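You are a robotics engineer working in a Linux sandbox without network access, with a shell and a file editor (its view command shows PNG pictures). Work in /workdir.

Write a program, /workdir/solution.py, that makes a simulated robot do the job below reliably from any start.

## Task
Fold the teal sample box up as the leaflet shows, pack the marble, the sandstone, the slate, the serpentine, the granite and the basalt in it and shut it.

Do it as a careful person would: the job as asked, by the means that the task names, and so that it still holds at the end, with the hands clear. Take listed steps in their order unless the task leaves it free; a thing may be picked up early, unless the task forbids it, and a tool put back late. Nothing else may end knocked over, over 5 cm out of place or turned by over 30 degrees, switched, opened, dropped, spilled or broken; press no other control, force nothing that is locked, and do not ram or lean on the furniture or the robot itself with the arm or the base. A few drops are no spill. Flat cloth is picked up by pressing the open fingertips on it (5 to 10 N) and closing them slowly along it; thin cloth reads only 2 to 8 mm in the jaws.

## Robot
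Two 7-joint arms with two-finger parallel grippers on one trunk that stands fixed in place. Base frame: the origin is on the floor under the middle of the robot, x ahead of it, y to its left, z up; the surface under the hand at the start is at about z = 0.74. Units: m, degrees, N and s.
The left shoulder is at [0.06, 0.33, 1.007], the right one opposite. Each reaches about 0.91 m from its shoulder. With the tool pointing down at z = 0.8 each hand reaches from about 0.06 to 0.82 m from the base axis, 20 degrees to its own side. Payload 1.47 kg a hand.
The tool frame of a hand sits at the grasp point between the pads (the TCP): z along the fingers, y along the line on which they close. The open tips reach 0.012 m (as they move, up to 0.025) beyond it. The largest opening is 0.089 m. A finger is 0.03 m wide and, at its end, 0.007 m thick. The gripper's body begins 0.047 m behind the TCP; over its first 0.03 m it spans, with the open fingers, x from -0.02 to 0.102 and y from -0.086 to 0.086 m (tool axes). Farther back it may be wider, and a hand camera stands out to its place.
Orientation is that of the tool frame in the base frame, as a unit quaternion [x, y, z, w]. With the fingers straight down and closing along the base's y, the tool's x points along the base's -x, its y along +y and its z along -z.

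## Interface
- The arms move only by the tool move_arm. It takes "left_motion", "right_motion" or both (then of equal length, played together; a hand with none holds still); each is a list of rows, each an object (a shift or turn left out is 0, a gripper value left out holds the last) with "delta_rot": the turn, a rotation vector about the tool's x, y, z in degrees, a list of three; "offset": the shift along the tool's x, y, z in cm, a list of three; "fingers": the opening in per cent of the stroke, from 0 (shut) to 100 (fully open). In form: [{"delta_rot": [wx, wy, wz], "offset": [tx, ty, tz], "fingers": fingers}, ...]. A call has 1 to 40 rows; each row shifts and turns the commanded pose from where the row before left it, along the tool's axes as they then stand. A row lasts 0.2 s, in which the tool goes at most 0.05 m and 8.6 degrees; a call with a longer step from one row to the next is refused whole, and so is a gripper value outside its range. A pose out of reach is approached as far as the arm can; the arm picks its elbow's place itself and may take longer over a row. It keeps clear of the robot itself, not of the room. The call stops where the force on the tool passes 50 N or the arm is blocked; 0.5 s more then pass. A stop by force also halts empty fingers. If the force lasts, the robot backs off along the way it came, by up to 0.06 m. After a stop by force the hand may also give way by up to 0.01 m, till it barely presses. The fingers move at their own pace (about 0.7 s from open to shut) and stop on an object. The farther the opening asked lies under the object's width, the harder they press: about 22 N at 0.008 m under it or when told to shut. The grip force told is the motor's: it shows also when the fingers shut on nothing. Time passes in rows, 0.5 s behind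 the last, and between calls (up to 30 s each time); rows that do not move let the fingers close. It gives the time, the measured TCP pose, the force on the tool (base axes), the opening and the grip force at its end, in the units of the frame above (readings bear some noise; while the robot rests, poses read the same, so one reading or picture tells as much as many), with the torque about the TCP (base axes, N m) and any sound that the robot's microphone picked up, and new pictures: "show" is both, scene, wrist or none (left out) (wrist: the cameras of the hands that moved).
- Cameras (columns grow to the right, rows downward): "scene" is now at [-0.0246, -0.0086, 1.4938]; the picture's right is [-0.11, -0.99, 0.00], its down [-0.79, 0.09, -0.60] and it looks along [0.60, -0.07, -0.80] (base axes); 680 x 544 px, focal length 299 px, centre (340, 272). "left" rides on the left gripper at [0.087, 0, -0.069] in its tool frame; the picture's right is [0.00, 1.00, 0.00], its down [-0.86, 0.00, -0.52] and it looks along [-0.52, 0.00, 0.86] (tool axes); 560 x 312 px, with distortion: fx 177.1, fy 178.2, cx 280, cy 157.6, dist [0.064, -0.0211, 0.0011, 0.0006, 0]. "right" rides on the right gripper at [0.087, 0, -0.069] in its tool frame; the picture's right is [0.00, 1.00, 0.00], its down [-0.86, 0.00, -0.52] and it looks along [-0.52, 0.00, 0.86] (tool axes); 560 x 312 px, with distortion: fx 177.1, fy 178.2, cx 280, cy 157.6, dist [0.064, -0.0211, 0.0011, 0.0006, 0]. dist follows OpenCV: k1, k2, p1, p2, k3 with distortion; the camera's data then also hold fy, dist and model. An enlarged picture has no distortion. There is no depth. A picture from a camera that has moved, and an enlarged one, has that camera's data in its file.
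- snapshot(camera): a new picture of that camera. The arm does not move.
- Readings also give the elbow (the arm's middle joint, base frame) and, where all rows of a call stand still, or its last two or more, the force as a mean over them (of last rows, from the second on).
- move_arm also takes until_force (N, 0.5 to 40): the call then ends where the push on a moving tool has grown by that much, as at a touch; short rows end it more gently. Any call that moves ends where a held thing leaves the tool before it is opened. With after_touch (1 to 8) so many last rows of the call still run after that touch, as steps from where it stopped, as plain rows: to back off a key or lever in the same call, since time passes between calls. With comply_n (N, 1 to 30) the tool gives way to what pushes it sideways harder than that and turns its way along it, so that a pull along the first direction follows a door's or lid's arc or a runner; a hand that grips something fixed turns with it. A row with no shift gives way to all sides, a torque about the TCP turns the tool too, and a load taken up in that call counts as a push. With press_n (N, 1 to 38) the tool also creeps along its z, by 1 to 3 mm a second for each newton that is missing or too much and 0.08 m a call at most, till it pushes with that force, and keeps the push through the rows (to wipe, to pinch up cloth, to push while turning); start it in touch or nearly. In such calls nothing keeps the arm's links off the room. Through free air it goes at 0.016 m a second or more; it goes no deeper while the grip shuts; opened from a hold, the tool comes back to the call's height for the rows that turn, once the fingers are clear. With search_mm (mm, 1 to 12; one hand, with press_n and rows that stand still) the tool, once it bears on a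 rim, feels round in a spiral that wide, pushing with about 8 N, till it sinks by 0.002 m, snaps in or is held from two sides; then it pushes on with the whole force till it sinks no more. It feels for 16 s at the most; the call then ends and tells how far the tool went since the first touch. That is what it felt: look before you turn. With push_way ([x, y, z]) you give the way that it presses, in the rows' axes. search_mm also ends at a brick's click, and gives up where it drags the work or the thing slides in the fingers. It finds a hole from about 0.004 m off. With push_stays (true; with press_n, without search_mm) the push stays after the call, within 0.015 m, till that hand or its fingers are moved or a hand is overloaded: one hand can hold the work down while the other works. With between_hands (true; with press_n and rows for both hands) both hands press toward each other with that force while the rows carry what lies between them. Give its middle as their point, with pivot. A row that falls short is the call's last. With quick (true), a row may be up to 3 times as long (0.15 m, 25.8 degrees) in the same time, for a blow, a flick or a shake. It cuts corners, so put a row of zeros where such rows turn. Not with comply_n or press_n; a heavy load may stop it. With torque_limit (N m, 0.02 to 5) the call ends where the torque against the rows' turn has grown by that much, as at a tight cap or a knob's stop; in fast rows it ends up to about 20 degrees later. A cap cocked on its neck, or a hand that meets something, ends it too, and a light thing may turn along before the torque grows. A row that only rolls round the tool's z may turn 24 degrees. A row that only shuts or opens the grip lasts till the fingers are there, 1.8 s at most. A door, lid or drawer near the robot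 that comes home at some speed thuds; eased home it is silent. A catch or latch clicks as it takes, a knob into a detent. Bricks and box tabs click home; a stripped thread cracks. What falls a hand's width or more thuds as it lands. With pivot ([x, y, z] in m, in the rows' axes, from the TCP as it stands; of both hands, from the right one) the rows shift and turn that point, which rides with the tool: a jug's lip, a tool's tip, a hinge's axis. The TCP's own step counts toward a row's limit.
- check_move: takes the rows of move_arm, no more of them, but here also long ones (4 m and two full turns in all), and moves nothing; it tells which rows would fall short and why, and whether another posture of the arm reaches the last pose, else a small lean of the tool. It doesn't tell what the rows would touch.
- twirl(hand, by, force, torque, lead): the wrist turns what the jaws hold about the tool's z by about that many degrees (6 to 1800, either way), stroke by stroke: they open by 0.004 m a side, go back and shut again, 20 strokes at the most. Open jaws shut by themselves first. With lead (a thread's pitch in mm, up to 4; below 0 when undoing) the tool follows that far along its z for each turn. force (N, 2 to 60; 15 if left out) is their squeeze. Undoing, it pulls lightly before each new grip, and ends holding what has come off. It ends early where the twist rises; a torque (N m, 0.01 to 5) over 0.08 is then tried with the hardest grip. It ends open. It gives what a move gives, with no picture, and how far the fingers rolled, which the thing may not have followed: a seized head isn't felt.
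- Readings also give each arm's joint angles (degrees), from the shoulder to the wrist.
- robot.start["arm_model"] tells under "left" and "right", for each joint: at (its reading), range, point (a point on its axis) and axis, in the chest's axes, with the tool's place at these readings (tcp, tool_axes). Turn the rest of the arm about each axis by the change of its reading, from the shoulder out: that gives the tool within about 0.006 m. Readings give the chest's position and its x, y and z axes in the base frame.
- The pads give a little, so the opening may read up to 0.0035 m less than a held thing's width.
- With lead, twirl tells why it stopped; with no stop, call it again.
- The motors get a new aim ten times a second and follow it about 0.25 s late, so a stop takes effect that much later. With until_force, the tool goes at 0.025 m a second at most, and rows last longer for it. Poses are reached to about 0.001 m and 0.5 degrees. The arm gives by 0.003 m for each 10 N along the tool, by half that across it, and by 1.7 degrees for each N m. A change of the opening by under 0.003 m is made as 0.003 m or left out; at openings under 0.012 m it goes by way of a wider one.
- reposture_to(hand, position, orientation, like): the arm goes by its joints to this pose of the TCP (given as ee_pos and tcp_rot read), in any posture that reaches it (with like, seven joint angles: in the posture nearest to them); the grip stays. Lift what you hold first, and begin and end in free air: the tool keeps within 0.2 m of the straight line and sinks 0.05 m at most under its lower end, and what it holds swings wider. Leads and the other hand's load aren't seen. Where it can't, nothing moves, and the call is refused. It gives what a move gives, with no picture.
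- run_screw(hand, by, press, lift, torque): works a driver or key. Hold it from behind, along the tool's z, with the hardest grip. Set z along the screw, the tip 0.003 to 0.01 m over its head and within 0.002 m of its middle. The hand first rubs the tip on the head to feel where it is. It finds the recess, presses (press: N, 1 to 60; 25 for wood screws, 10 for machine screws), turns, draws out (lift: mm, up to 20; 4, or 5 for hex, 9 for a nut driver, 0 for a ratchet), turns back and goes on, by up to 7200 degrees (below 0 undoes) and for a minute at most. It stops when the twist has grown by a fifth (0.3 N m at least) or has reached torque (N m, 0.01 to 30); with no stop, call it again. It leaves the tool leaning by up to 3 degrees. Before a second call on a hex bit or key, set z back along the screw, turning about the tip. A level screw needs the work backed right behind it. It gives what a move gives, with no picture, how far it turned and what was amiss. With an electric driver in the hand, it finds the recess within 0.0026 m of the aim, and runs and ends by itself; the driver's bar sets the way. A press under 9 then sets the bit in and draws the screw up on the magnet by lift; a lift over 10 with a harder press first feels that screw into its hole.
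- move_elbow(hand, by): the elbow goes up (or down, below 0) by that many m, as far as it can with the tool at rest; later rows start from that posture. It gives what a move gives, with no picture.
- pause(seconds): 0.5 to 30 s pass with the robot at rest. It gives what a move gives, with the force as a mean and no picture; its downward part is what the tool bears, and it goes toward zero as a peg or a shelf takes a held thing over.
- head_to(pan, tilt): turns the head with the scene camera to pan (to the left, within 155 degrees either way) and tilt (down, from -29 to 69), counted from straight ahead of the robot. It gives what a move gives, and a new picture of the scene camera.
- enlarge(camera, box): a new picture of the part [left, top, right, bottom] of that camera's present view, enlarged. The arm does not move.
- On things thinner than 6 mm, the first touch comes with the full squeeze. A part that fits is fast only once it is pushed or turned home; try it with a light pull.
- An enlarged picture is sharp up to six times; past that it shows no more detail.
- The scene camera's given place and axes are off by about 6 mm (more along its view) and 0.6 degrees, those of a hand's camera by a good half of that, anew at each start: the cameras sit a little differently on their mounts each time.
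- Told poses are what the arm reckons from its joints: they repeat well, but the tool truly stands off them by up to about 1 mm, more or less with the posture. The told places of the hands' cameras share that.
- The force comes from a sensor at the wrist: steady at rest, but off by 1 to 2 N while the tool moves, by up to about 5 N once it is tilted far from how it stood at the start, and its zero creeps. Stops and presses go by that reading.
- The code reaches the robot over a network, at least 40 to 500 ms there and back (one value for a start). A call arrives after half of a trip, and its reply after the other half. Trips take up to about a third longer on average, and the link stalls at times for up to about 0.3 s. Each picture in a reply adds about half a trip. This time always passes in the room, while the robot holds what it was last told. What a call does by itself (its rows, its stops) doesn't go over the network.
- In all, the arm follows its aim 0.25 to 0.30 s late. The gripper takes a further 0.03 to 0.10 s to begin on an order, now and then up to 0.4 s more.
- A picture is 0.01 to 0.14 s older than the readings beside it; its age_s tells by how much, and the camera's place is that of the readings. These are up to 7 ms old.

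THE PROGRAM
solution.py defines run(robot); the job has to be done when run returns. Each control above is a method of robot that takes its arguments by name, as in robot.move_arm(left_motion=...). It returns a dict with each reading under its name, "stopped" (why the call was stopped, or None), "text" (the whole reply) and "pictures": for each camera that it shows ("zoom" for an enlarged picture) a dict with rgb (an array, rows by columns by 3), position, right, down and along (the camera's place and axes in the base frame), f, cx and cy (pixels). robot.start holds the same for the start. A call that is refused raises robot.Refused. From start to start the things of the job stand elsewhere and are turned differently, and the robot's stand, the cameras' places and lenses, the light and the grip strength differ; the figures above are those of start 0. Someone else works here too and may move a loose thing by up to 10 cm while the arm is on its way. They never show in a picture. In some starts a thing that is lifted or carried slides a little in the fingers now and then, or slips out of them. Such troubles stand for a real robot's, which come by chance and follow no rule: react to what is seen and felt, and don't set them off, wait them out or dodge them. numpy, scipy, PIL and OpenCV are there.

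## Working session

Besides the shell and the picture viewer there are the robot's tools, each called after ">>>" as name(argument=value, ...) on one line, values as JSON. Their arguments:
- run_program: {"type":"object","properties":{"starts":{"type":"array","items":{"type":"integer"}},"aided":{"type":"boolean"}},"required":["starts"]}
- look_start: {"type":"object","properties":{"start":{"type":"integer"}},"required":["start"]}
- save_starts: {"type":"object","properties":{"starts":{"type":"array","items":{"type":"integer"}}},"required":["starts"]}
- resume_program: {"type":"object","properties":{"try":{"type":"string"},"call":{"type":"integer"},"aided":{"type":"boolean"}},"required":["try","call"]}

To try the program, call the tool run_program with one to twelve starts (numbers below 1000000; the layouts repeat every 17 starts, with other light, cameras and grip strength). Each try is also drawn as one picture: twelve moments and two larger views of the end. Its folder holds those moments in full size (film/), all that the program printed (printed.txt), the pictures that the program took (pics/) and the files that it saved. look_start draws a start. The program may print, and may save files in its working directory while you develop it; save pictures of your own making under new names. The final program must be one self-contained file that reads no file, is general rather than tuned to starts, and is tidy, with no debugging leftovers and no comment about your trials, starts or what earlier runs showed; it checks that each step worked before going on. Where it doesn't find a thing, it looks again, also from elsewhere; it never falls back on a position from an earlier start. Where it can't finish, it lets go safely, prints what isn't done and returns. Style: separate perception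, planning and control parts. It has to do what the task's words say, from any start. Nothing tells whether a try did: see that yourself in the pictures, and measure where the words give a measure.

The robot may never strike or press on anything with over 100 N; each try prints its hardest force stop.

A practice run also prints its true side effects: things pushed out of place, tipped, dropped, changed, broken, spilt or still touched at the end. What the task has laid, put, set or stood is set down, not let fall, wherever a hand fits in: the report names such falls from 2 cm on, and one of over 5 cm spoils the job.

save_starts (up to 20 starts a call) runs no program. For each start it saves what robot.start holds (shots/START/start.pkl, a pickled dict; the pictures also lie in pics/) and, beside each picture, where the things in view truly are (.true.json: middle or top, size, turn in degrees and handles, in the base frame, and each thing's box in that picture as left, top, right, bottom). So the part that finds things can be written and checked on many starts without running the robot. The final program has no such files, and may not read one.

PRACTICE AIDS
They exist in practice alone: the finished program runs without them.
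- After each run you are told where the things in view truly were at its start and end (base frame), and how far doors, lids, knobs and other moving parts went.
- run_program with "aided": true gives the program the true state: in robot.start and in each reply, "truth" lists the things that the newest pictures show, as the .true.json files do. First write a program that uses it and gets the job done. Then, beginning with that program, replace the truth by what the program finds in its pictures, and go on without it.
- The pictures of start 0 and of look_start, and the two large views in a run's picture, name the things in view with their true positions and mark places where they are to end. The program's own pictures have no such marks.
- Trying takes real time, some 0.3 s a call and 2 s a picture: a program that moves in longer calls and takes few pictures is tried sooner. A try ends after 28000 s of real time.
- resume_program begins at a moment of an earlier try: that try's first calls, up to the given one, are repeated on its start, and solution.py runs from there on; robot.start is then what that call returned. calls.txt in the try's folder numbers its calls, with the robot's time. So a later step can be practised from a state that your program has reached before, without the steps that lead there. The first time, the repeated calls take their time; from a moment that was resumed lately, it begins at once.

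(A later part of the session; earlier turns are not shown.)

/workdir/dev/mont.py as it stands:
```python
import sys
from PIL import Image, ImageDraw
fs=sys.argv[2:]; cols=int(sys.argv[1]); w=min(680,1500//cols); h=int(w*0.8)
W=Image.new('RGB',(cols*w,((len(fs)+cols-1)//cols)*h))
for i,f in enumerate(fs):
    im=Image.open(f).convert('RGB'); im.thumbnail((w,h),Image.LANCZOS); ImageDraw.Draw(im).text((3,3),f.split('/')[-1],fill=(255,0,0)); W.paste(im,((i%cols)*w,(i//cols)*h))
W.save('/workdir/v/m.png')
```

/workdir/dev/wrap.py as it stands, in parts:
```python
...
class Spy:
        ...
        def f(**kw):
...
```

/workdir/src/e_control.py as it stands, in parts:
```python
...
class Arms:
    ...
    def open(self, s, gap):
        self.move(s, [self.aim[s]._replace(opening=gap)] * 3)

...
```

```bash
cd /workdir; for d in runs/058_start{33,24,29}; do echo $d; grep -m34 "lift_edge\|LOOK\|fold_side | .2[0-9]\|move bear | .7" $d/log.txt | cut -c1-120; done; echo; for d in runs/064_start*; do echo $d;  grep  "lift_edge | .16\|fold_side | .2[0-9]\|move bear | .7\|fold_side | .13" $d/log.txt | cut -c1-80 | awk '{printf "%s", $0; if (NR%4==0) print ""}' | sed 's/move [a-z_]* | //g; s/g0.0//g; s/  */ /g'; done
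```

```text
runs/058_start33
[27] LOOK (441.4,-9.5,740.3,0.3) sup0.98
[37] move lift_edge | r2 [   0.3 -180.7   -0.7] F[ 0.3 -0.8  1.4] g0.0
[38] move bear | r7 [  -0.1 -177.8   -0.5] F[ -0.5 -11.    2.3] g0.0
[39] move lift_edge | r16 [   0.2 -150.4   28.4] F[ 0.1 -0.1 -0.4] g0.0
[40] move lift_edge | r8 [   0.4 -190.    28.5] F[ 0.1  0.3 -0.2] g0.0
[41] move fold_side | r25 [  -0.4 -127.6   36.7] F[ 0.2  0.3 -0.2] g0.0
[52] LOOK (442.4,-9.1,740.3,0.2) sup0.94 rs=16 rfe=-6 rbe=-7
[62] move fold_side | r21 [   0.6 -128.2   37.5] F[ 0.3  0.4 -0.1] g0.0
[73] LOOK (443.2,-9.5,740.3,0.1) sup0.94 rs=16 rfe=-6 rbe=-7
[83] move fold_side | r21 [   0.5 -128.8   37.8] F[ 0.4  0.3 -0.1] g0.0
[94] LOOK (444.3,-10.0,740.3,0.1) sup0.94 rs=16 rfe=-6 rbe=-7
[104] move fold_side | r21 [  -0.1 -127.9   37.8] F[ 0.5  0.1 -0.3] g0.0
[105] move fold_side | r24 [  0.1 -88.2  13. ] F[ 0.7  0.4 -0.1] g0.0
[115] LOOK (444.5,-9.8,740.3,0.1) sup0.94 rs=16 rfe=-9 rbe=-7
runs/058_start24
[27] LOOK (478.1,-9.7,739.6,22.7) sup0.99
[37] move lift_edge | r2 [ -30.5 -179.6   -0.1] F[-0.2  0.1  0. ] g0.0
[38] move bear | r7 [ -30.1 -178.1   -0.3] F[ -0.9 -10.8   1.8] g0.0
[39] move lift_edge | r16 [ -30.3 -152.3   28.3] F[ 0.3 -0.3  0.2] g0.0
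[40] move lift_edge | r8 [ -29.6 -189.4   28.5] F[-0.1 -0.1 -0.1] g0.0
[41] move fold_side | r25 [ -29.5 -129.7   38.3] F[ 0.5 -3.   0.8] g0.0
[52] LOOK (478.7,-9.0,739.6,22.8) sup0.98 rs=85 rfe=-13 rbe=-13
[62] move lift_edge | l2 [  0.  180.6  -0.2] F[-0.8  2.1  4.2] g0.0
[63] move bear | l7 [ -0.1 177.8  -0.1] F[-2.  10.   7.2] g0.0
[64] move lift_edge | l16 [ -0.5 158.1  27.9] F[ 0.  -0.2 -0.1] g0.0
[65] move lift_edge | l7 [  0.3 189.6  27.6] F[-0.1 -0.3 -0.1] g0.0
[66] move fold_side | l25 [  0.1 127.5  38.1] F[0.1 0.1 0.1] g0.0
[77] LOOK (480.7,-9.9,739.6,23.1) sup0.98 ls=5 rs=85 rfe=-13 rbe=-13
[87] move lift_edge | l2 [  0.3 180.2  -0.4] F[-0.9  1.9  3.7] g0.0
[88] move bear | l7 [  0.6 177.7  -0.1] F[-1.4 11.6  7.7] g0.0
[89] move lift_edge | l16 [ -0.1 166.6  26.1] F[-1.3  8.5  2.1] g0.0
[90] move lift_edge | l5 [  1.  184.6  28.2] F[-0.  -0.3  0.1] g0.0
[91] move fold_side | l25 [ -0.3 128.9  37.7] F[0.8 2.5 0.5] g0.0
[102] LOOK (483.0,-11.1,739.6,23.4) sup0.96 ls=89 lfe=-26 lbe=-25 rs=85 rfe=-13 rbe=-13
[122] LOOK (483.0,-11.1,739.6,23.6) sup0.97 ls=88 lfe=93 lbe=-25 rs=85 rfe=-13 rbe=-13
[141] LOOK (483.4,-11.4,739.6,23.5) sup0.96 ls=89 lfe=93 lbe=-25 rs=85 rfe=94 rbe=-13
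[155] LOOK (484.6,-12.6,739.6,23.7) sup0.96 fw=21 ls=89 lfe=92 lbe=-25 rs=84 rfe=93 rbe=-13
[186] LOOK (486.2,-12.6,739.6,23.6) sup0.94 fw=90 wt=84 iw=93 ls=89 lfe=92 lbe=-25 rs=89 rfe=93 rbe=-13
[206] LOOK (485.5,-13.2,739.6,23.9) sup0.93 fw=90 wt=84 iw=93 ls=89 lfe=92 lbe=93 rs=90 rfe=93 rbe=-13
[225] LOOK (486.4,-13.9,739.6,23.9) sup0.93 fw=90 wt=84 iw=93 ls=90 lfe=92 lbe=93 rs=90 rfe=93 rbe=94
[243] LOOK (486.4,-13.9,739.6,23.9) sup0.93 fw=90 wt=84 iw=93 ls=90 lfe=92 lbe=93 rs=90 rfe=93 rbe=94
[257] LOOK (489.5,-13.4,739.6,24.2) sup0.93 fw=89 wt=84 iw=93 bw=38 ls=90 lfe=92 lbe=92 rs=90 rfe=93 rbe=93
[275] LOOK (489.1,-12.7,739.6,24.1) sup0.93 fw=89 wt=84 iw=93 bw=38 ls=90 lfe=92 lbe=92 rs=90 rfe=93 rbe=93
[293] LOOK (489.2,-12.8,739.6,24.2) sup0.93 fw=89 wt=84 iw=93 bw=38 ls=90 lfe=92 lbe=92 rs=90 rfe=93 rbe=93
[311] LOOK (489.3,-13.4,739.6,24.3) sup0.93 fw=89 wt=84 iw=93 bw=38 ls=90 lfe=92 lbe=92 rs=90 rfe=93 rbe=93
[329] LOOK (489.3,-13.3,739.6,24.3) sup0.92 fw=89 wt=84 iw=93 bw=38 ls=89 lfe=92 lbe=92 rs=90 rfe=93 rbe=93
[347] LOOK (487.6,-14.1,739.6,24.4) sup0.92 fw=89 wt=84 iw=93 bw=38 ls=89 lfe=92 lbe=92 lw=-2 rs=90 rfe=93 rbe=93
[366] LOOK (487.6,-14.1,739.6,24.4) sup0.92 fw=89 wt=84 iw=93 bw=38 ls=89 lfe=92 lbe=92 lw=-2 rs=90 rfe=93 rbe=93
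[379] LOOK (479.9,-29.8,739.6,0.2) sup0.91 fw=89 wt=84 iw=93 bw=38 ls=90 lfe=92 lbe=91 rs=90 rfe=93 rbe=93
runs/058_start29
[27] LOOK (586.4,67.2,739.4,-25.4) sup0.98
[37] move lift_edge | r2 [   0.3 -180.5   -0.3] F[ 0.4 -1.4  2.1] g0.0
[38] move bear | r7 [  -0.1 -177.    -0.1] F[ -3.  -11.1   7.6] g0.0
[39] move lift_edge | r16 [   0.3 -153.    28.3] F[ 0.4  0.1 -0.1] g0.0
[40] move lift_edge | r8 [   0.1 -188.9   28.3] F[ 0.2 -0.  -0.2] g0.0
[41] move fold_side | r25 [   0.6 -127.1   38.1] F[ 0.4 -0.2 -0.1] g0.0
[52] LOOK (589.6,68.3,739.4,-25.2) sup0.98
[62] move lift_edge | r2 [   1.  -180.    -0.2] F[0.7 0.1 1.7] g0.0
[63] move bear | r7 [   1.2 -177.    -0.2] F[ -1.3 -12.    7.3] g0.0
[64] move lift_edge | r16 [   1.6 -167.9   26. ] F[ -0.5 -11.8   2.5] g0.0
[65] move lift_edge | r5 [  -0.8 -181.3   27.8] F[ 0.4 -0.  -0.4] g0.0
[66] move fold_side | r25 [  -0.8 -128.    37.7] F[-0.3 -2.9  0.5] g0.0
[77] LOOK (594.0,71.2,739.4,-25.0) sup0.97 rs=87 rfe=-20 rbe=-18
[87] move lift_edge | l2 [  0.3 180.2   0.9] F[-1.  -0.6  1.7] g0.0
[88] move bear | l7 [  0.4 178.9   0.9] F[ 1.  10.2  1.1] g0.0
[89] move lift_edge | l16 [ -0.3 169.3  30.7] F[-1.   9.5  2.3] g0.0
[90] move lift_edge | l5 [  0.9 182.1  28.2] F[ 0.1 -0.  -0.4] g0.0
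[91] move fold_side | l25 [  0.4 129.9  40.1] F[0.3 2.2 1. ] g0.0
[102] LOOK (595.4,71.5,739.4,-24.9) sup0.96 ls=84 lfe=-10 lbe=-10 rs=87 rfe=-20 rbe=-18
[121] LOOK (595.9,72.1,739.4,-25.0) sup0.94 ls=83 lfe=93 lbe=-10 rs=87 rfe=-20 rbe=-18
[140] LOOK (595.7,72.3,739.4,-25.1) sup0.95 ls=85 lfe=93 lbe=-10 rs=86 rfe=93 rbe=-18
[154] LOOK (596.3,73.7,739.4,-25.3) sup0.94 fw=21 wt=2 iw=2 ls=84 lfe=92 lbe=-10 rs=88 rfe=92 rbe=-18
[185] LOOK (600.4,73.5,739.4,-25.0) sup0.97 fw=91 wt=84 iw=93 ls=89 lfe=92 lbe=-10 rs=88 rfe=92 rbe=-19
[200] LOOK (487.6,127.1,739.4,-25.1) sup0.97 fw=90 wt=84 iw=93 ls=90 lfe=92 lbe=-11 rs=89 rfe=92 rbe=-19
[219] LOOK (487.7,128.2,739.4,-25.1) sup0.97 fw=90 wt=84 iw=93 ls=90 lfe=92 lbe=94 rs=89 rfe=92 rbe=-19
[238] LOOK (487.9,128.8,739.4,-25.2) sup0.96 fw=89 wt=84 iw=93 ls=90 lfe=92 lbe=94 rs=89 rfe=92 rbe=96
[256] LOOK (487.9,128.8,739.4,-25.2) sup0.96 fw=89 wt=84 iw=93 lid=2 ls=90 lfe=92 lbe=94 rs=89 rfe=92 rbe=96
[270] LOOK (491.3,129.1,739.4,-25.7) sup0.97 fw=89 wt=84 iw=93 bw=38 ls=90 lfe=92 lbe=92 rs=89 rfe=92 rbe=94
[288] LOOK (491.7,129.6,739.4,-25.7) sup0.96 fw=89 wt=84 iw=93 bw=38 ls=90 lfe=92 lbe=92 rs=89 rfe=92 rbe=94
[306] LOOK (491.6,129.5,739.4,-25.7) sup0.96 fw=89 wt=84 iw=93 bw=38 ls=90 lfe=92 lbe=92 rs=89 rfe=92 rbe=94
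[324] LOOK (491.7,129.5,739.4,-25.7) sup0.96 fw=89 wt=84 iw=93 bw=38 ls=90 lfe=92 lbe=92 rs=89 rfe=92 rbe=94
[342] LOOK (491.8,129.6,739.4,-25.7) sup0.96 fw=89 wt=84 iw=93 bw=38 ls=90 lfe=92 lbe=92 rs=89 rfe=92 rbe=94
[360] LOOK (489.9,130.5,739.4,-25.8) sup0.96 fw=89 wt=84 iw=93 bw=38 ls=90 lfe=92 lbe=92 rs=89 rfe=92 rbe=94
[379] LOOK (489.9,130.5,739.4,-25.8) sup0.96 fw=89 wt=84 iw=93 bw=38 ls=90 lfe=92 lbe=92 rs=89 rfe=92 rbe=94

runs/064_start1003
[38] r7 [ 0.7 -176.9 -0.3] F[ -0.3 -13.5 1.7] [39] r16 [ 0.4 -166.4 29.9] F[ -2.9 -11.8 4. ] [41] r25 [ 0.5 -129.8 38.9] F[-0.5 -2.6 0.8] [42] r13 [ 0. -94.2 25.4] F[-6.6 -7.9 13.6] 
[63] l7 [ 1.5 176.1 -0.4] F[-3.2 13.7 6.3] [64] l16 [ 1.5 166.5 26.4] F[-2.1 13.2 3.6] [66] l25 [ 0.6 128.2 36.9] F[0.2 0.5 0. ] [67] l13 [ 0.3 90.9 18.4] F[ 0. 0.2 -0.1] 
[88] l7 [ 1.4 175.6 -0.8] F[-2.4 13. 6. ] [89] l16 [ 2.3 156.9 28.9] F[0.2 7.7 3.8] [91] l25 [ 0.1 129.5 39.1] F[0.3 2.8 1. ] [92] l13 [-0.1 92.9 24.6] F[-4.2 9.8 13.1] 
runs/064_start1004
[38] r7 [ 0.5 -176.4 -0. ] F[ -2. -13.4 9.6] [39] r16 [ 1.2 -166.8 24.8] F[ 0.1 -13. 2.9] [41] r25 [ 0.5 -128.3 37.6] F[-0.1 -0.1 0.1] [42] r13 [ -0.4 -91.1 19.1] F[ 0. -0.1 0.3] 
[63] r7 [ 1.6 -175.6 -0. ] F[ -2.9 -14.5 8.8] [64] r16 [ 2.2 -161.4 27.5] F[-0.5 -9.6 4.5] [66] r25 [ 0.9 -128.3 38.3] F[ 0.6 -2.5 0.9] [67] r13 [ 0.4 -92.7 24.5] F[ -3.4 -12.5 12.5] 
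[88] l7 [ -0.3 177.2 1.5] F[ 0.1 13.5 0.2] [89] l16 [ 0.1 165.3 32.3] F[-1.4 10.9 4.4] [91] l25 [ -0.6 129.3 39.4] F[0.1 2.3 0.6] [92] l13 [-0.2 95.1 26.6] F[-4.9 5. 10.5] 
runs/064_start1005
[38] r7 [ 0.4 -176.8 -0.3] F[ -2.1 -13.5 4.9] [39] r16 [ 0.4 -166.8 28.7] F[ -1.6 -12.9 4.2] [41] r25 [ 0.3 -128.4 38.1] F[ 0. 0. -0.1] [42] r13 [ -0.1 -91.6 19.4] F[-0. -0.3 -0.1] 
[63] r7 [ 0.5 -175.8 -0.4] F[ 0. -13.3 4.6] [64] r16 [ 0.2 -156.8 27.5] F[ 0.1 -6.2 2.6] [66] r25 [ 0.6 -129.1 38.5] F[ 0. -2.7 0.9] [67] r13 [ 0.3 -93.9 24.4] F[-6.6 -9.1 14.1] 
[88] l7 [ 0.4 177.3 0.1] F[-1. 13.5 5.1] [89] l16 [ 0.5 166.9 28.1] F[-1. 12.9 4.3] [91] l25 [ 1. 128.5 37.7] F[0. 0.1 0. ] [92] l13 [ 0.6 91.1 19. ] F[ 0.1 -0.2 0. ] 
[113] l7 [ 1.4 175.2 -0.3] F[-1.4 13. 5.1] [114] l16 [ 1.5 158. 29.3] F[0. 7.2 3.7] [116] l25 [ -0.2 128.7 38.6] F[0.1 2.5 0.9] [117] l13 [-0.8 93. 24.7] F[-6.9 9.5 15.1] 
runs/064_start1006
[38] r7 [ 1.1 -176.8 -0.1] F[ -0.2 -13.4 2.3] [39] r16 [ 0.9 -166.5 29.7] F[ -1. -12.4 3.7] [41] r25 [ -0.5 -129.7 37.9] F[-0.5 -2.9 0.8] [42] r13 [ -0.3 -95. 25.6] F[-6.1 -6.9 10. ] 
[63] l7 [ -9. 176.7 -0.5] F[-2.9 13.4 7. ] [64] l16 [ -9.3 166.8 27.1] F[-0.9 12.5 4.1] [66] l25 [ -7. 124.2 50.8] F[-7.1 4.1 23.2] [67] l13 [-8.5 95.1 23.2] F[-3.4 9.7 10.6] 
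runs/064_start1007
[38] r7 [ 0.6 -177.1 -0.1] F[ 0.3 -13. 1.6] [39] r16 [ 0.4 -166.7 30. ] F[ -1.9 -11.7 3.9] [41] r25 [ 0.5 -130.8 38.2] F[ 0.6 -2.2 0.5] [42] r13 [ 0.6 -95.5 25.8] F[-4.6 -5.9 10.2] 
[63] l7 [ 0.7 176.5 -0.2] F[-0.2 13.3 5.5] [64] l16 [ -0.7 165.6 27.6] F[-0.7 11.8 2.8] [66] l25 [ -0.3 127.3 37.9] F[ 0.2 -0.4 0.2] [67] l13 [-0.5 90.2 19.8] F[-0.1 0.3 0. ] 
[88] l7 [ -0.4 175. -0.3] F[-0.4 15.1 5.9] [89] l16 [ 0. 159. 28.8] F[-0.6 7.2 2.9] [91] l25 [ 1.1 128.3 38.2] F[0.2 2.7 0.9] [92] l13 [ 0.3 92.8 23.8] F[-4.9 9.8 15.9] 
runs/064_start1008
[38] r7 [ 1.3 -175.9 -0.1] F[ -0.7 -12.7 2.5] [39] r16 [ 0.8 -165.4 29. ] F[ -2.4 -12.9 4.2] [41] r25 [ 0.5 -127.5 38.1] F[-0. -0.1 -0.2] [42] r13 [ 0.4 -90.7 19. ] F[ 0.3 -0. 0.1] 
[63] r7 [ 1.2 -174.5 -0.2] F[ -1.1 -13.2 3.2] [64] r16 [ 1. -152.1 29.3] F[-0.5 -5.4 2. ] [66] r25 [ 0.9 -129.5 38.8] F[-0.2 -2.9 0.6] [67] r13 [ 0.8 -93.7 25. ] F[-6.9 -7.6 13.1] 
[88] l7 [-39.2 177.2 0.2] F[-2.4 13.5 5.9] [89] l16 [-38.9 166.6 28.1] F[-2.1 12.2 3.2] [91] l25 [-39.6 128.9 37. ] F[ 0.1 -0.1 -0.2] [92] l13 [-39.2 91.5 19.4] F[-0. -0.2 -0.1] 
[113] l7 [-37.9 175.5 0.3] F[-1. 14.1 5.4] [114] l16 [-38.3 157.3 29.3] F[0.6 6.6 2.9] [116] l25 [-39.3 129.1 38.5] F[0.2 2.7 0.7] [117] l13 [-40. 93.1 24.9] F[-5.6 10.2 13.7] 
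runs/064_start1009
[38] r7 [ 0.3 -177.4 -0.3] F[ -1.4 -14.6 9.7] [39] r16 [ -1.2 -167.7 24.7] F[ -0.8 -11.9 2.5] [41] r25 [ -0.5 -129. 36.6] F[-0.6 -0. -0.2] [42] r13 [ -0.5 -91.7 19. ] F[-0.4 0. 0.1] 
[63] r7 [ 0.4 -174.9 -0.4] F[ -1.9 -14.2 6.8] [64] r16 [ 0.5 -160.5 27.3] F[-1.1 -9. 3.6] [66] r25 [ -0.8 -129.1 37.7] F[-0.5 -2.6 1.5] [67] r13 [ -1. -92.4 23.5] F[ -4.6 -10.1 14.6] 
[88] l7 [ 0.3 176.8 -1.3] F[-0.1 13.2 0.4] [89] l16 [ 0. 165.9 29.8] F[-1.3 11.5 4.4] [91] l25 [ 0.4 130.1 37.4] F[-0.1 2.9 1.4] [92] l13 [ 0. 95.3 24.3] F[-6.5 5.8 12.3] 
runs/064_start1010
[38] r7 [ -30.1 -177.2 -0.2] F[ -1.4 -13. 1.5] [39] r16 [ -30.3 -167.3 29.5] F[ -1.7 -11.4 3.3] [41] r25 [ -28.8 -128.9 39. ] F[ 0.2 -3.4 1.4] [42] r13 [-30.1 -94.7 25.4] F[-6. -8.2 12.4] 
[63] l7 [ 0.5 176. 0.1] F[-2.2 14.1 8.5] [64] l16 [ -0.1 166. 26.3] F[-1.9 13.4 4.1] [66] l25 [ -0.5 128. 37.8] F[-0.1 0.2 0. ] [67] l13 [-0.4 90.5 20.1] F[ 0.1 -0. 0.1] 
[88] l7 [ 0.7 175.4 -0.2] F[-1.6 14. 8.5] [89] l16 [ 0.5 161.3 27.6] F[-1.1 7.9 3. ] [91] l25 [ 0.6 128.8 37.8] F[0.1 3. 0.6] [92] l13 [ 0.2 93.3 23.5] F[-3.4 12. 15.4] 
runs/064_start1011
[38] r7 [ -0.3 -177.4 0.2] F[ 0.4 -13.2 0.3] [39] r16 [ -1. -166.3 30.7] F[ -1.8 -12. 4.2] [41] r25 [ 0.3 -129.1 39.1] F[ 0.8 -2.8 0.8] [42] r13 [ 0.7 -95.4 26.7] F[-2.2 -6.5 8.3] 
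[63] l7 [ 1.7 176.1 0.9] F[-1.9 13.5 7.1] [64] l16 [ 1.3 164.9 27.7] F[-1.4 13.6 3.8] [66] l25 [ 0.3 128.1 38.6] F[-0.4 -0.1 0. ] [67] l13 [ 0.4 90.7 20.9] F[-0.2 0.2 0.1] 
[88] l7 [ 1.6 175. 0.9] F[-2.4 14.3 7.7] [89] l16 [ 1.6 158.8 29.4] F[-0.6 7.8 3.7] [91] l25 [ 0.5 128.5 39.5] F[-0.1 2.9 1.1] [92] l13 [ 0.1 92.4 25.1] F[-5.6 11.4 14.1] 
```

```bash
cd /workdir; ls runs/064_start1007/pics/*.png | tail -22; python3 dev/mont.py 2 runs/064_start1007/pics/{516_zoom,528_zoom,530_right,555_right}.png
```

```text
runs/064_start1007/pics/470_zoom.png
runs/064_start1007/pics/473_zoom.png
runs/064_start1007/pics/484_zoom.png
runs/064_start1007/pics/486_zoom.png
runs/064_start1007/pics/500_zoom.png
runs/064_start1007/pics/502_zoom.png
runs/064_start1007/pics/514_zoom.png
runs/064_start1007/pics/516_zoom.png
runs/064_start1007/pics/528_zoom.png
runs/064_start1007/pics/530_right.png
runs/064_start1007/pics/536_zoom.png
runs/064_start1007/pics/552_zoom.png
runs/064_start1007/pics/555_right.png
runs/064_start1007/pics/560_zoom.png
runs/064_start1007/pics/575_zoom.png
runs/064_start1007/pics/577_right.png
runs/064_start1007/pics/583_zoom.png
runs/064_start1007/pics/598_zoom.png
runs/064_start1007/pics/600_right.png
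runs/064_start1007/pics/605_zoom.png
runs/064_start1007/pics/621_zoom.png
runs/064_start1007/pics/623_right.png
```

View /workdir/v/m.png

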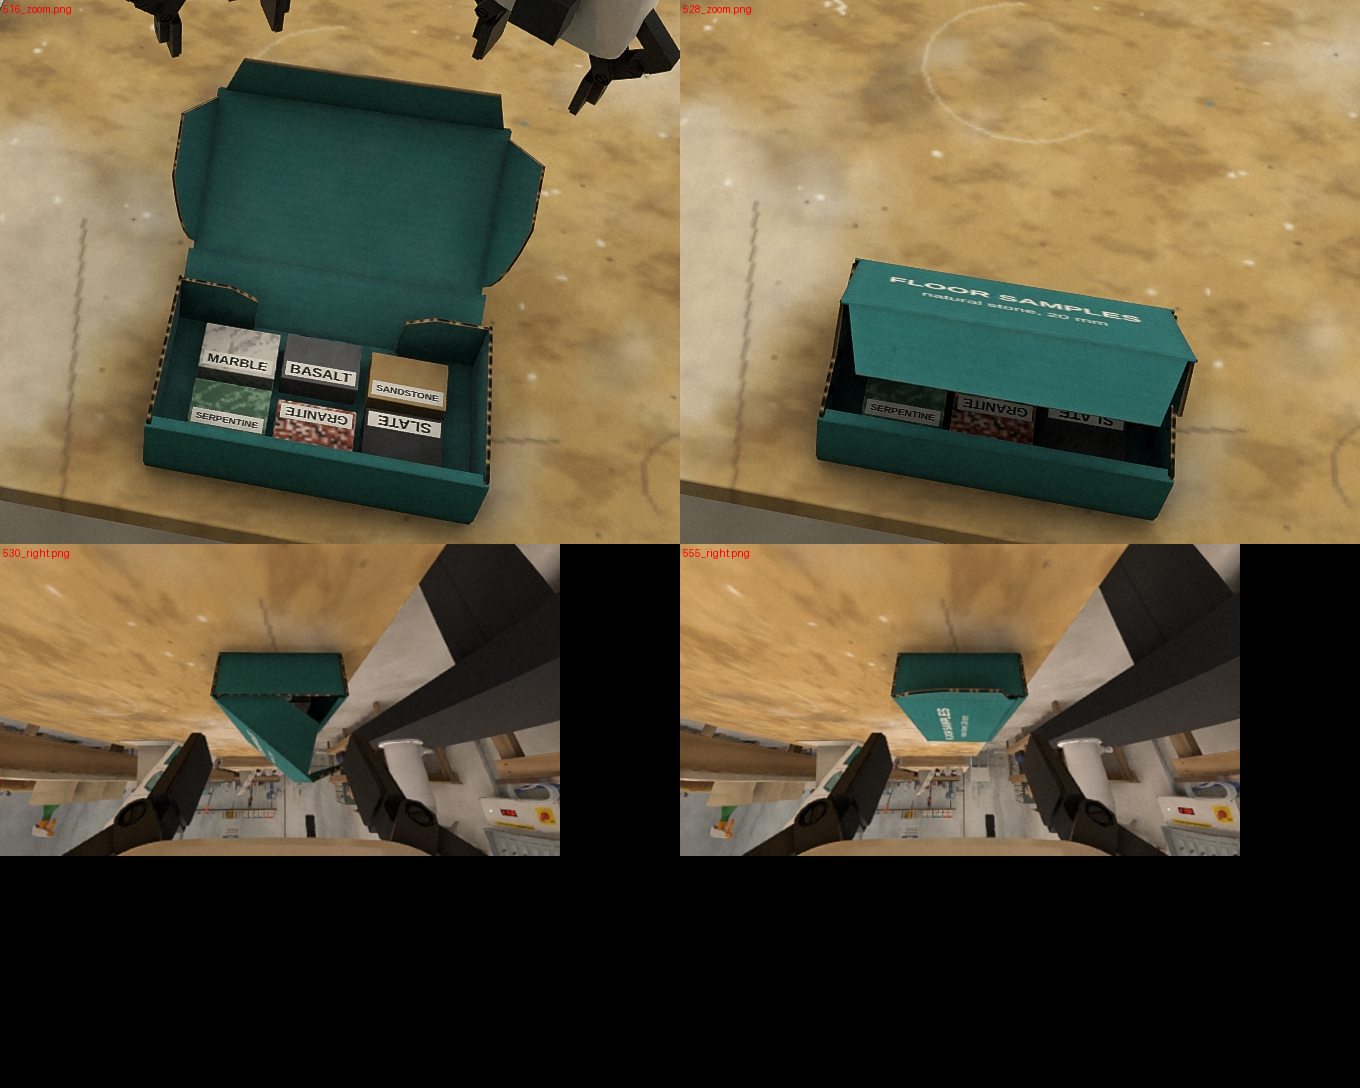

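```bash
cd /workdir; cat > /tmp/z.py <<'EOF'
import cv2,numpy as np,glob,re
rows=[]
for r in ('1007','1003','1005','1008','1010','1011'):
    d=f'/workdir/runs/064_start{r}/pics/'
    fs=sorted(glob.glob(d+'*.png'))
    log=open(f'/workdir/runs/064_start{r}/log.txt').read()
    n=len(re.findall('CHECK lid',log))
    rs=[f for f in fs if f.endswith('right.png')][-n]
    z=[f for f in fs if f.endswith('zoom.png') and f<rs][-1]
    a=cv2.imread(rs)[90:250,190:370]; a=cv2.resize(a,None,fx=2.5,fy=2.5,interpolation=cv2.INTER_CUBIC)
    b=cv2.imread(z); b=cv2.resize(b,(500,400))
    im=np.hstack([a,b]); im=np.clip(im*1.4,0,255).astype(np.uint8); cv2.putText(im,r,(5,20),0,0.7,(0,0,255),2); rows.append(im)
cv2.imwrite('/workdir/v/m.png',np.vstack([np.hstack(rows[i:i+2]) for i in (0,2,4)]))
EOF
python3 /tmp/z.py; for d in runs/064_start*; do echo $d; grep -A14 "== lowering" $d/log.txt | grep "guide_wings | l27\|LOOK\|guide_wings | l11" | cut -c1-170;  grep -B1 "== lowering" $d/log.txt | head -1 | cut -c1-170; grep -A30 "== shutting" $d/log.txt | grep "shut_lid | r\|CHECK" | cut -c1-150; done
```

```text
runs/064_start1003
[419] move guide_wings | l27 [ -5.2 104.7  83.2] F[2.3 3.7 0.9] g40.8 | r27 [  -6.4 -104.8   84. ] F[-0.  -4.3  3.6] g41.2
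[421] move guide_wings | l11 [ 36.2 112.8 126.1] F[ 1.2  0.8 -1. ] g69.6 | r11 [  35.6 -112.7  125.7] F[-0.4  0.2  0.6] g69.6
[428] LOOK (472.3,-27.6,740.0,-1.4) sup0.82 fw=91 wt=84 iw=93 bw=87 lid=48 tf=59 ls=90 lfe=91 lbe=93 lw=86 rs=91 rfe=91 rbe=93 rw=88
[414] LOOK (474.2,-28.4,740.0,-1.2) sup0.88 fw=91 wt=84 iw=93 bw=44 tf=61 ls=89 lfe=91 lbe=93 lw=60 rs=90 rfe=91 rbe=93 rw=60
[430] CHECK lid back wall=86.6>86.6/None lid=47.7>84.7/None tuck flap=59.0>59.0/None [ 1.4 -0.9  0. ]
[439] move shut_lid | r13 [-53.7  -9.9  78.9] F[-0.4  0.6  3.2] g62.8
[440] move shut_lid | r7 [-51.6  -9.8  56.5] F[ 2.5 -0.5  7.4] g64.0
[452] CHECK lid back wall=87.0>87.0/None lid=66.4>67.1/None tuck flap=89.0>89.0/None [-0.6 -0.7  0. ]
[461] move shut_lid | r11 [-38.7  -9.5 101.1] F[-0.2  0.5  0.1] g49.7
[462] move shut_lid | r29 [-54.6  -9.5  53.8] F[-0.4 -0.6  3.9] g62.8
runs/064_start1004
[433] move guide_wings | l27 [ -4.9 106.3  81.4] F[0.7 1.8 2.3] g40.5 | r27 [  -6.4 -104.9   81.4] F[ 0.7 -3.2 -0.2] g40.8
[435] move guide_wings | l11 [ 36.7 114.2 125. ] F[ 0.3 -0.1 -0.1] g70.5 | r11 [  36.  -112.8  126.2] F[ 0.5 -0.4 -1.1] g70.5
[442] LOOK (473.5,-28.9,739.3,-1.1) sup0.91 fw=91 wt=84 iw=93 bw=91 lid=56 tf=67 ls=90 lfe=92 lbe=93 lw=88 rs=90 rfe=91 rbe=94 rw=88
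[428] LOOK (476.0,-28.7,739.3,-0.6) sup0.96 fw=90 wt=84 iw=93 bw=43 tf=67 ls=90 lfe=92 lbe=93 lw=61 rs=89 rfe=91 rbe=94 rw=60
[444] CHECK lid back wall=91.2>91.2/None lid=55.5>55.3/None tuck flap=66.6>66.6/None [-0.5  2.4  0. ]
[453] move shut_lid | r11 [-32.2 -10.5 114.1] F[ 0.9 -0.4 -0.2] g49.3
[454] move shut_lid | r30 [-53.6  -9.8  53.7] F[ 0.7 -1.   3.3] g62.0
[466] CHECK lid back wall=90.8>90.8/None lid=89.5>89.9/None tuck flap=89.0>89.0/None [-1.9  2.7  0. ]
runs/064_start1005
[446] move guide_wings | l27 [ -5.5 104.6  84.6] F[0.1 3.2 1.2] g41.3 | r27 [  -5.7 -104.9   83.7] F[-1.1 -4.9  3.6] g41.3
[448] move guide_wings | l11 [ 36.7 112.9 127.8] F[-0.5  0.   0. ] g69.4 | r11 [  36.8 -113.   125.3] F[-1.1 -1.1 -0.4] g69.4
[455] LOOK (472.8,-29.9,739.9,0.1) sup0.86 fw=89 wt=84 iw=93 bw=91 lid=51 tf=66 ls=90 lfe=92 lbe=92 lw=88 rs=90 rfe=92 rbe=92 rw=88
[441] LOOK (475.9,-29.7,739.9,0.1) sup0.94 fw=90 wt=84 iw=93 bw=45 tf=66 ls=90 lfe=92 lbe=92 lw=60 rs=89 rfe=92 rbe=92 rw=61
[457] CHECK lid back wall=90.6>90.6/None lid=50.7>50.8/None tuck flap=66.2>66.2/None [-0.6  0.3  0. ]
[466] move shut_lid | r11 [-26.5 -10.  122.9] F[ 0.8 -0.7 -0.3] g49.3
[467] move shut_lid | r33 [-53.8  -9.6  53.8] F[-0.1 -2.2  1.9] g62.1
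[479] CHECK lid back wall=90.6>90.6/None lid=90.9>89.3/None tuck flap=89.0>89.0/None [-0.9  1.1  0. ]
runs/064_start1006
[395] move guide_wings | l27 [ -6.5 105.6  83.5] F[1.  3.7 2.4] g40.9 | r27 [  -5.9 -104.9   83.9] F[ 1.7 -2.3  2.1] g40.3
[397] move guide_wings | l11 [ 36.2 112.9 126.9] F[ 0.4  0.5 -0.1] g70.4 | r11 [  35.9 -113.1  126.1] F[ 1.   0.3 -0.2] g70.4
[404] LOOK (471.2,-29.8,740.0,0.4) sup0.83 fw=89 wt=84 iw=93 bw=90 lid=51 tf=60 ls=89 lfe=92 lbe=92 lw=87 rs=90 rfe=92 rbe=92 rw=87
[390] LOOK (473.5,-29.8,740.0,0.2) sup0.93 fw=89 wt=84 iw=93 bw=45 tf=60 ls=89 lfe=92 lbe=92 lw=60 rs=90 rfe=92 rbe=92 rw=60
[406] CHECK lid back wall=90.2>90.2/None lid=51.1>51.4/None tuck flap=60.5>60.5/None [ 1.  -0.4  0. ]
[415] move shut_lid | r11 [-28.   -9.8 123.6] F[0.  0.3 0.5] g51.2
[416] move shut_lid | r34 [-34.5  -9.5  84.2] F[-0.7  0.1  1.2] g36.0 STOP stopped in row 16 (right hand): the held thing left the tool; the commanded
[417] move shut_lid | r19 [-53.3  -9.3  53.4] F[-0.1 -1.   3.6] g62.3
[429] CHECK lid back wall=88.8>88.8/None lid=77.3>91.6/None tuck flap=65.0>65.0/None [ 0.8 -0.6  0. ]
runs/064_start1007
[468] move guide_wings | l27 [ -6.2 104.6  84.3] F[-0.1  3.4  2.3] g41.7 | r27 [  -6.1 -104.9   84.1] F[ 1.5 -2.8  1.9] g40.9
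[470] move guide_wings | l11 [ 35.8 113.1 125.9] F[-0.2 -1.  -0.4] g70.3 | r11 [  36.1 -113.1  125.6] F[ 0.8  0.3 -1.2] g70.3
[477] LOOK (471.2,-28.6,739.8,-0.2) sup0.85 fw=89 wt=84 iw=93 bw=90 lid=51 tf=61 ls=90 lfe=91 lbe=93 lw=88 rs=89 rfe=92 rbe=92 rw=94
[463] LOOK (474.1,-28.9,739.8,-0.3) sup0.95 fw=89 wt=84 iw=93 bw=45 tf=61 ls=90 lfe=91 lbe=93 lw=60 rs=89 rfe=92 rbe=92 rw=61
[479] CHECK lid back wall=90.2>90.2/None lid=50.9>51.8/None tuck flap=60.7>60.7/None [-0.7 -2.5  0. ]
[488] move shut_lid | r11 [-23.9  -9.6 128.1] F[5.8 0.2 7.7] g52.4
[489] move shut_lid | r34 [-35.5  -8.9  81.9] F[-0.  -0.3  1.3] g36.7 STOP stopped in row 17 (right hand): the held thing left the tool; the commanded
[490] move shut_lid | r18 [-52.3  -9.4  55.3] F[ 1.4 -1.7  4.2] g62.4
[502] CHECK lid back wall=91.5>91.5/None lid=41.7>88.6/None tuck flap=89.0>89.0/None [-0.9 -2.5  0. ]
[511] move shut_lid | r17 [-54.8 -10.   62. ] F[1.4 0.1 0. ] g62.4
[512] move shut_lid | r2 [-54.2  -9.9  54.7] F[ 1.  -0.7  2.5] g62.4
runs/064_start1008
[445] move guide_wings | l27 [ -6.  104.8  83.6] F[0.4 2.7 1.7] g40.9 | r27 [  -5.5 -104.2   83.2] F[ 1.4 -2.8  1.6] g40.9
[447] move guide_wings | l11 [ 35.8 113.  125.9] F[-0.1  0.2 -0.2] g70.3 | r11 [  35.5 -112.1  126.3] F[ 0.3 -0.3 -0.2] g70.3
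[454] LOOK (504.3,-61.3,740.0,1.1) sup0.86 fw=90 wt=84 iw=93 bw=92 lid=61 tf=66 ls=90 lfe=91 lbe=93 lw=85 rs=89 rfe=91 rbe=93 rw=91
[440] LOOK (506.9,-60.9,740.0,1.0) sup0.96 fw=90 wt=84 iw=93 bw=40 tf=66 ls=90 lfe=91 lbe=93 lw=59 rs=89 rfe=91 rbe=93 rw=60
[456] CHECK lid back wall=91.7>91.7/None lid=60.8>61.3/None tuck flap=66.3>66.3/None [-0.7 -0.4  0. ]
[465] move shut_lid | r11 [-38.3 -10.1 104. ] F[ 0.3 -0.2  0.2] g50.0
[466] move shut_lid | r29 [-54.6  -9.9  53.9] F[0.4 0.6 3.3] g62.6
[478] CHECK lid back wall=90.1>90.1/None lid=90.7>98.1/None tuck flap=89.0>89.0/None [-2.3 -2.8  0. ]
runs/064_start1009
[439] move guide_wings | l27 [ -6.2 104.6  82.5] F[0.2 3.  1.6] g41.0 | r27 [  -6.5 -104.9   84.2] F[-1.4 -3.1  4. ] g41.3
[441] move guide_wings | l11 [ 35.9 113.  125.9] F[-1.2  0.2  0.7] g69.4 | r11 [  35.3 -113.   126.6] F[-0.7  1.2  0.1] g69.8
[448] LOOK (466.8,-28.5,740.5,-0.6) sup0.84 fw=91 wt=84 iw=93 bw=91 lid=50 tf=59 ls=90 lfe=92 lbe=93 lw=88 rs=90 rfe=91 rbe=94 rw=88
[434] LOOK (469.1,-28.5,740.5,-0.5) sup0.89 fw=92 wt=84 iw=93 bw=42 lid=2 tf=59 ls=90 lfe=92 lbe=93 lw=61 rs=90 rfe=91 rbe=94 rw=60
[450] CHECK lid back wall=90.5>90.5/None lid=50.5>50.5/None tuck flap=58.7>58.7/None [-0.4 -0.8  0. ]
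[459] move shut_lid | r11 [-26.6 -10.4 125.5] F[-0.4  0.5  0.7] g51.1
[460] move shut_lid | r34 [-33.8  -9.8  85.8] F[-3.1 -0.5  2.2] g34.7 STOP stopped in row 16 (right hand): the held thing left the tool; the commanded
[461] move shut_lid | r19 [-53.5  -9.8  53.2] F[-0.2 -0.4  3.6] g62.0
[473] CHECK lid back wall=89.6>89.6/None lid=96.4>91.5/None tuck flap=89.0>89.0/None [-1.  -1.1  0. ]
runs/064_start1010
[425] move guide_wings | l27 [ -6.2 104.9  83. ] F[-1.4  2.1  2.4] g42.0 | r27 [  -5.5 -104.8   83.6] F[ 1.2 -2.6  3.4] g40.0
[427] move guide_wings | l11 [ 36.6 113.3 126.3] F[-0.2  0.1  0.1] g70.4 | r11 [  36.4 -112.8  125.8] F[ 0.5 -0.3 -0.1] g70.0
[434] LOOK (472.6,-30.6,739.8,0.1) sup0.90 fw=90 wt=84 iw=93 bw=36 lid=44 tf=65 ls=90 lfe=92 lbe=94 lw=57 rs=89 rfe=93 rbe=93 rw=57
[438] move guide_wings | l11 [ 77.6 109.3 136. ] F[-0.2 -0.3 -0.2] g63.2 | r11 [  76.6 -109.1  135.2] F[ 0.6 -0.3  0.3] g63.2
[420] LOOK (476.6,-30.9,739.8,0.0) sup0.94 fw=90 wt=84 iw=93 bw=45 tf=65 ls=90 lfe=92 lbe=94 lw=60 rs=89 rfe=93 rbe=92 rw=60
[450] CHECK lid back wall=87.5>87.5/None lid=67.8>68.5/None tuck flap=64.7>64.7/None [ 0.1 -2.4  0. ]
[459] move shut_lid | r11 [-40.3  -9.9  98. ] F[ 0.4 -0.3  0.2] g50.4
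[460] move shut_lid | r29 [-54.8  -9.5  53.9] F[ 0.6 -1.1  2.8] g62.0
[472] CHECK lid back wall=89.2>89.2/None lid=85.3>91.4/None tuck flap=89.0>89.0/None [-0.  -2.2  0. ]
runs/064_start1011
[440] move guide_wings | l27 [ -4.6 104.7  84.1] F[0.1 1.7 3.1] g40.3 | r27 [  -5.9 -105.    83.3] F[ 0.9 -3.6  1.2] g40.8
[442] move guide_wings | l11 [ 36.8 113.2 127.6] F[-0.3 -0.3  1.3] g70.1 | r11 [  36.5 -113.1  125.8] F[ 0.9 -0.4 -0.5] g70.4
[449] LOOK (502.5,-58.9,739.7,-0.6) sup0.89 fw=88 wt=84 iw=93 bw=90 lid=51 tf=66 ls=90 lfe=92 lbe=92 lw=87 rs=89 rfe=92 rbe=92 rw=87
[435] LOOK (504.9,-58.8,739.7,-0.4) sup0.95 fw=89 wt=84 iw=93 bw=42 tf=66 ls=90 lfe=92 lbe=92 lw=60 rs=89 rfe=92 rbe=92 rw=60
[451] CHECK lid back wall=89.9>89.9/None lid=51.3>51.9/None tuck flap=66.3>66.3/None [-0.2 -2.1  0. ]
[460] move shut_lid | r11 [-27.7  -9.9 123. ] F[ 0.6 -0.4 -0.1] g49.3
[461] move shut_lid | r33 [-54.5 -10.3  54.5] F[ 0.1 -1.2  3.3] g62.1
[473] CHECK lid back wall=90.6>90.6/None lid=83.3>89.3/None tuck flap=65.0>65.0/None [-1. -2.  0.]
```

View /workdir/v/m.png

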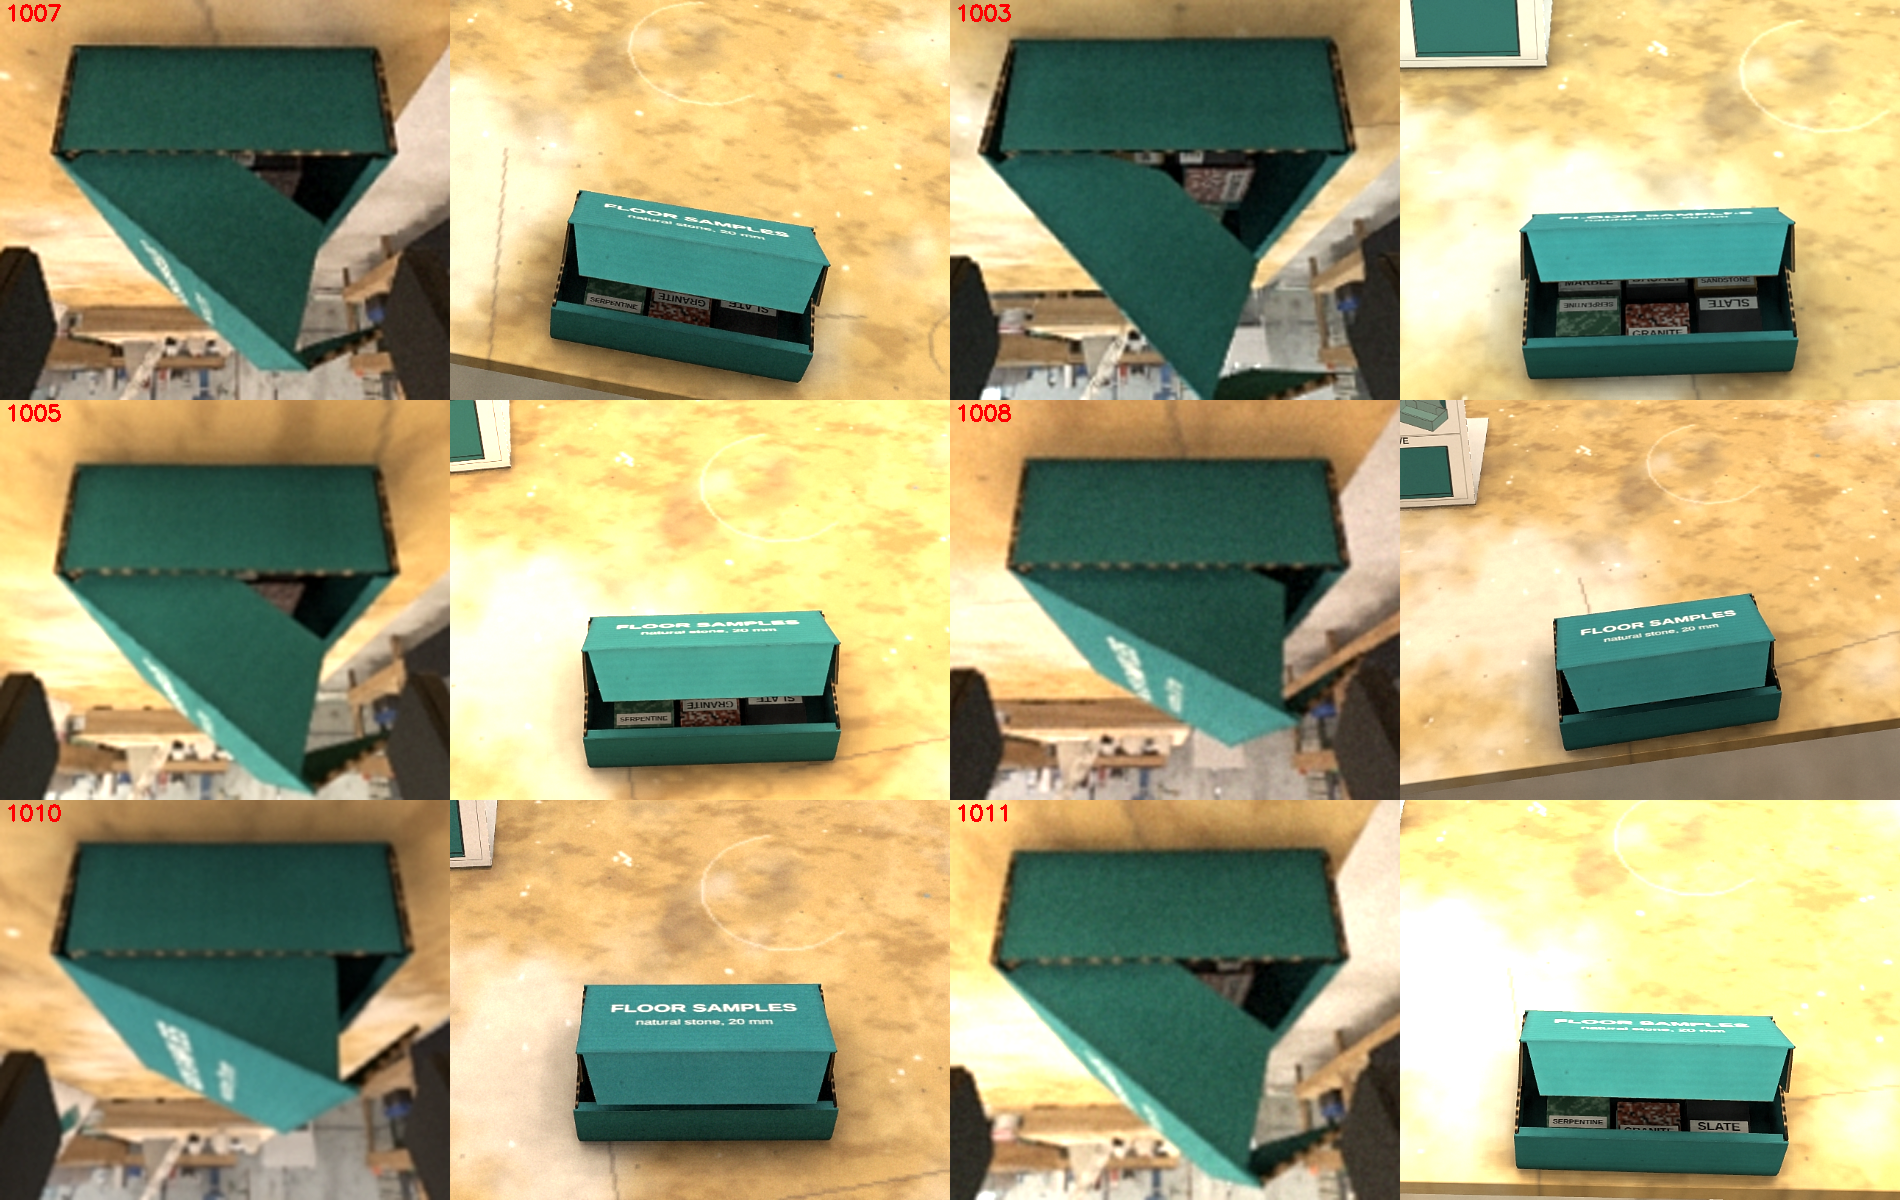

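```bash
cd /workdir; cat dev/L.py; ls dev; ls runs/064_start1003/*.pkl | grep lid; head -c 600 runs/064_start1003/calls.txt
```

```text
import pickle,time,sys,json,glob,os
for f in ('a_geometry','b_see','c_see2','d_plan'): exec(open(f'/workdir/src/{f}.py').read())
np.set_printoptions(precision=2,suppress=True,linewidth=200)
def loadpic(f,mount=np.zeros(6),cam='scene'):
    P=json.load(open(f.replace('.png','.json'))); P['rgb']=cv2.imread(f)[...,::-1].copy(); return View(P,cam,mount)
def draw(box,view,k=2):
    im=cv2.resize(view.rgb.astype(np.uint8)[...,::-1],None,fx=k,fy=k,interpolation=cv2.INTER_CUBIC).copy()
    _,_,px,n=MODEL.outline(box,view); s=support(box,view)
    for p,q in zip(px,s): cv2.circle(im,tuple(np.round(((p+.5)*k-.5)*16).astype(int)),18,(0,255,255) if q>.4 else (0,0,255),-1,cv2.LINE_AA,4)
    return im
def picmap(run):
    calls=[l.split() for l in open(f'/workdir/runs/{run}/calls.txt')]
    z=[int(c[0]) for c in calls if len(c)>3 and c[3]=='enlarge']; P=sorted(glob.glob(f'/workdir/runs/{run}/pics/*_zoom.png'),key=lambda f:int(os.path.basename(f).split('_')[0]))
    return dict(zip(z[::-1],P[::-1]))
def short(b,T):
    o=f"({b.origin[0]:.1f},{b.origin[1]:.1f},{b.yaw:.1f})"
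    for k,v in b.folds.items():
        tr=T.get(k,{}).get('now')
        if abs(v)>2 or abs(tr or 0)>2: o+=f" {''.join(w[0] for w in k.split()) if ' ' in k else k}={v:.0f}"+(f"/{tr:.0f}" if tr is not None and abs(tr-v)>1.5 else "")
    return o
def getlook(run,n):
    m,G,moved,T=pickle.load(open(f'/workdir/runs/{run}/look{n}.pkl','rb'))
    return loadpic(picmap(run)[int(n)],m['scene']),[Box(*g) for g in G],moved,T

import re
def getstate(run,n=None):
    fs=sorted(glob.glob(f'/workdir/runs/{run}/state*.pkl'),key=lambda f:int(re.search(r'state(\d+)',f).group(1)))
    n,goal,st=pickle.load(open(fs[0] if n is None else f'/workdir/runs/{run}/state{n}.pkl','rb'))
    t=TableMap.__new__(TableMap); t.__dict__.update(st['table']); t.cells=np.indices(TableMap.SHAPE).transpose(1, 2, 0) * TableMap.CELL + TableMap.CORNER
    return n,st,t
def truth(run):
    L=int(run.split('start')[1])%17
    return {x['name']:x for x in json.load(open(glob.glob(f'/workdir/shots/{L}/pics/*scene.true.json')[0]))['things']}
def stoneviews(run):
    n,st,t=getstate(run); pm=picmap(run)
    return st,t,[loadpic(pm[k],st['mounts']['scene']) for k in sorted(pm) if 25<k<=n+0]
def rect(view,stone,k=3,m=6):
    g=np.mgrid[-20-m:20+m:1/k,-27.5-m:27.5+m:1/k]; P=np.dstack([g[1],-g[0],np.full(g[0].shape,20.)])
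    return sample(view.rgb,view.project(stone.origin+P@stone.axes.T))
RUNS=[r for r in sorted(os.path.basename(d) for d in glob.glob('/workdir/runs/05[456]_*')) if glob.glob(f'/workdir/runs/{r}/state*')]
L.py
bare.py
e1.py
e10.py
e2.py
e3.py
e4.py
e5.py
e6.py
e7.py
e8.py
e9.py
explib.py
kin.py
lay.py
lg.sh
lint.py
mont.py
moves.py
pr.sh
reads.py
rect.py
steps.py
steps_v1.py
sub.py
sum.py
t1.py
t10.py
t11.py
t2.py
t3.py
t4.py
t5.py
t6.py
t7.py
t9.py
table0.pkl
table1.pkl
table12.pkl
table16.pkl
table4.pkl
table8.pkl
wrap.py
x_drop.py
runs/064_start1003/lid430.pkl
runs/064_start1003/lid452.pkl
runs/064_start1003/lid474.pkl
1 3.5 s reposture_to
2 7.1 s reposture_to
3 7.3 s snapshot
4 9.1 s enlarge
5 13.3 s move_arm
6 13.5 s snapshot
7 17.5 s move_arm
8 17.7 s snapshot
9 21.1 s move_arm
10 21.3 s snapshot
11 22.4 s move_arm
12 26.5 s move_arm
13 28.7 s reposture_to
14 32.6 s move_arm
15 32.8 s snapshot
16 36.1 s move_arm
17 36.3 s snapshot
18 39.7 s move_arm
19 39.9 s snapshot
20 43.7 s move_arm
21 46.9 s move_arm
22 49.4 s move_arm
23 52.3 s move_arm
24 53.5 s reposture_to
25 53.7 s enlarge
26 54.6 s snapshot
27 55.0 s enlarge
28 55.5 s enlarge
29 57.0 s enlarge
30 61.6 s move_arm
31 61.8 s enlarge
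32 64.8 s move
```

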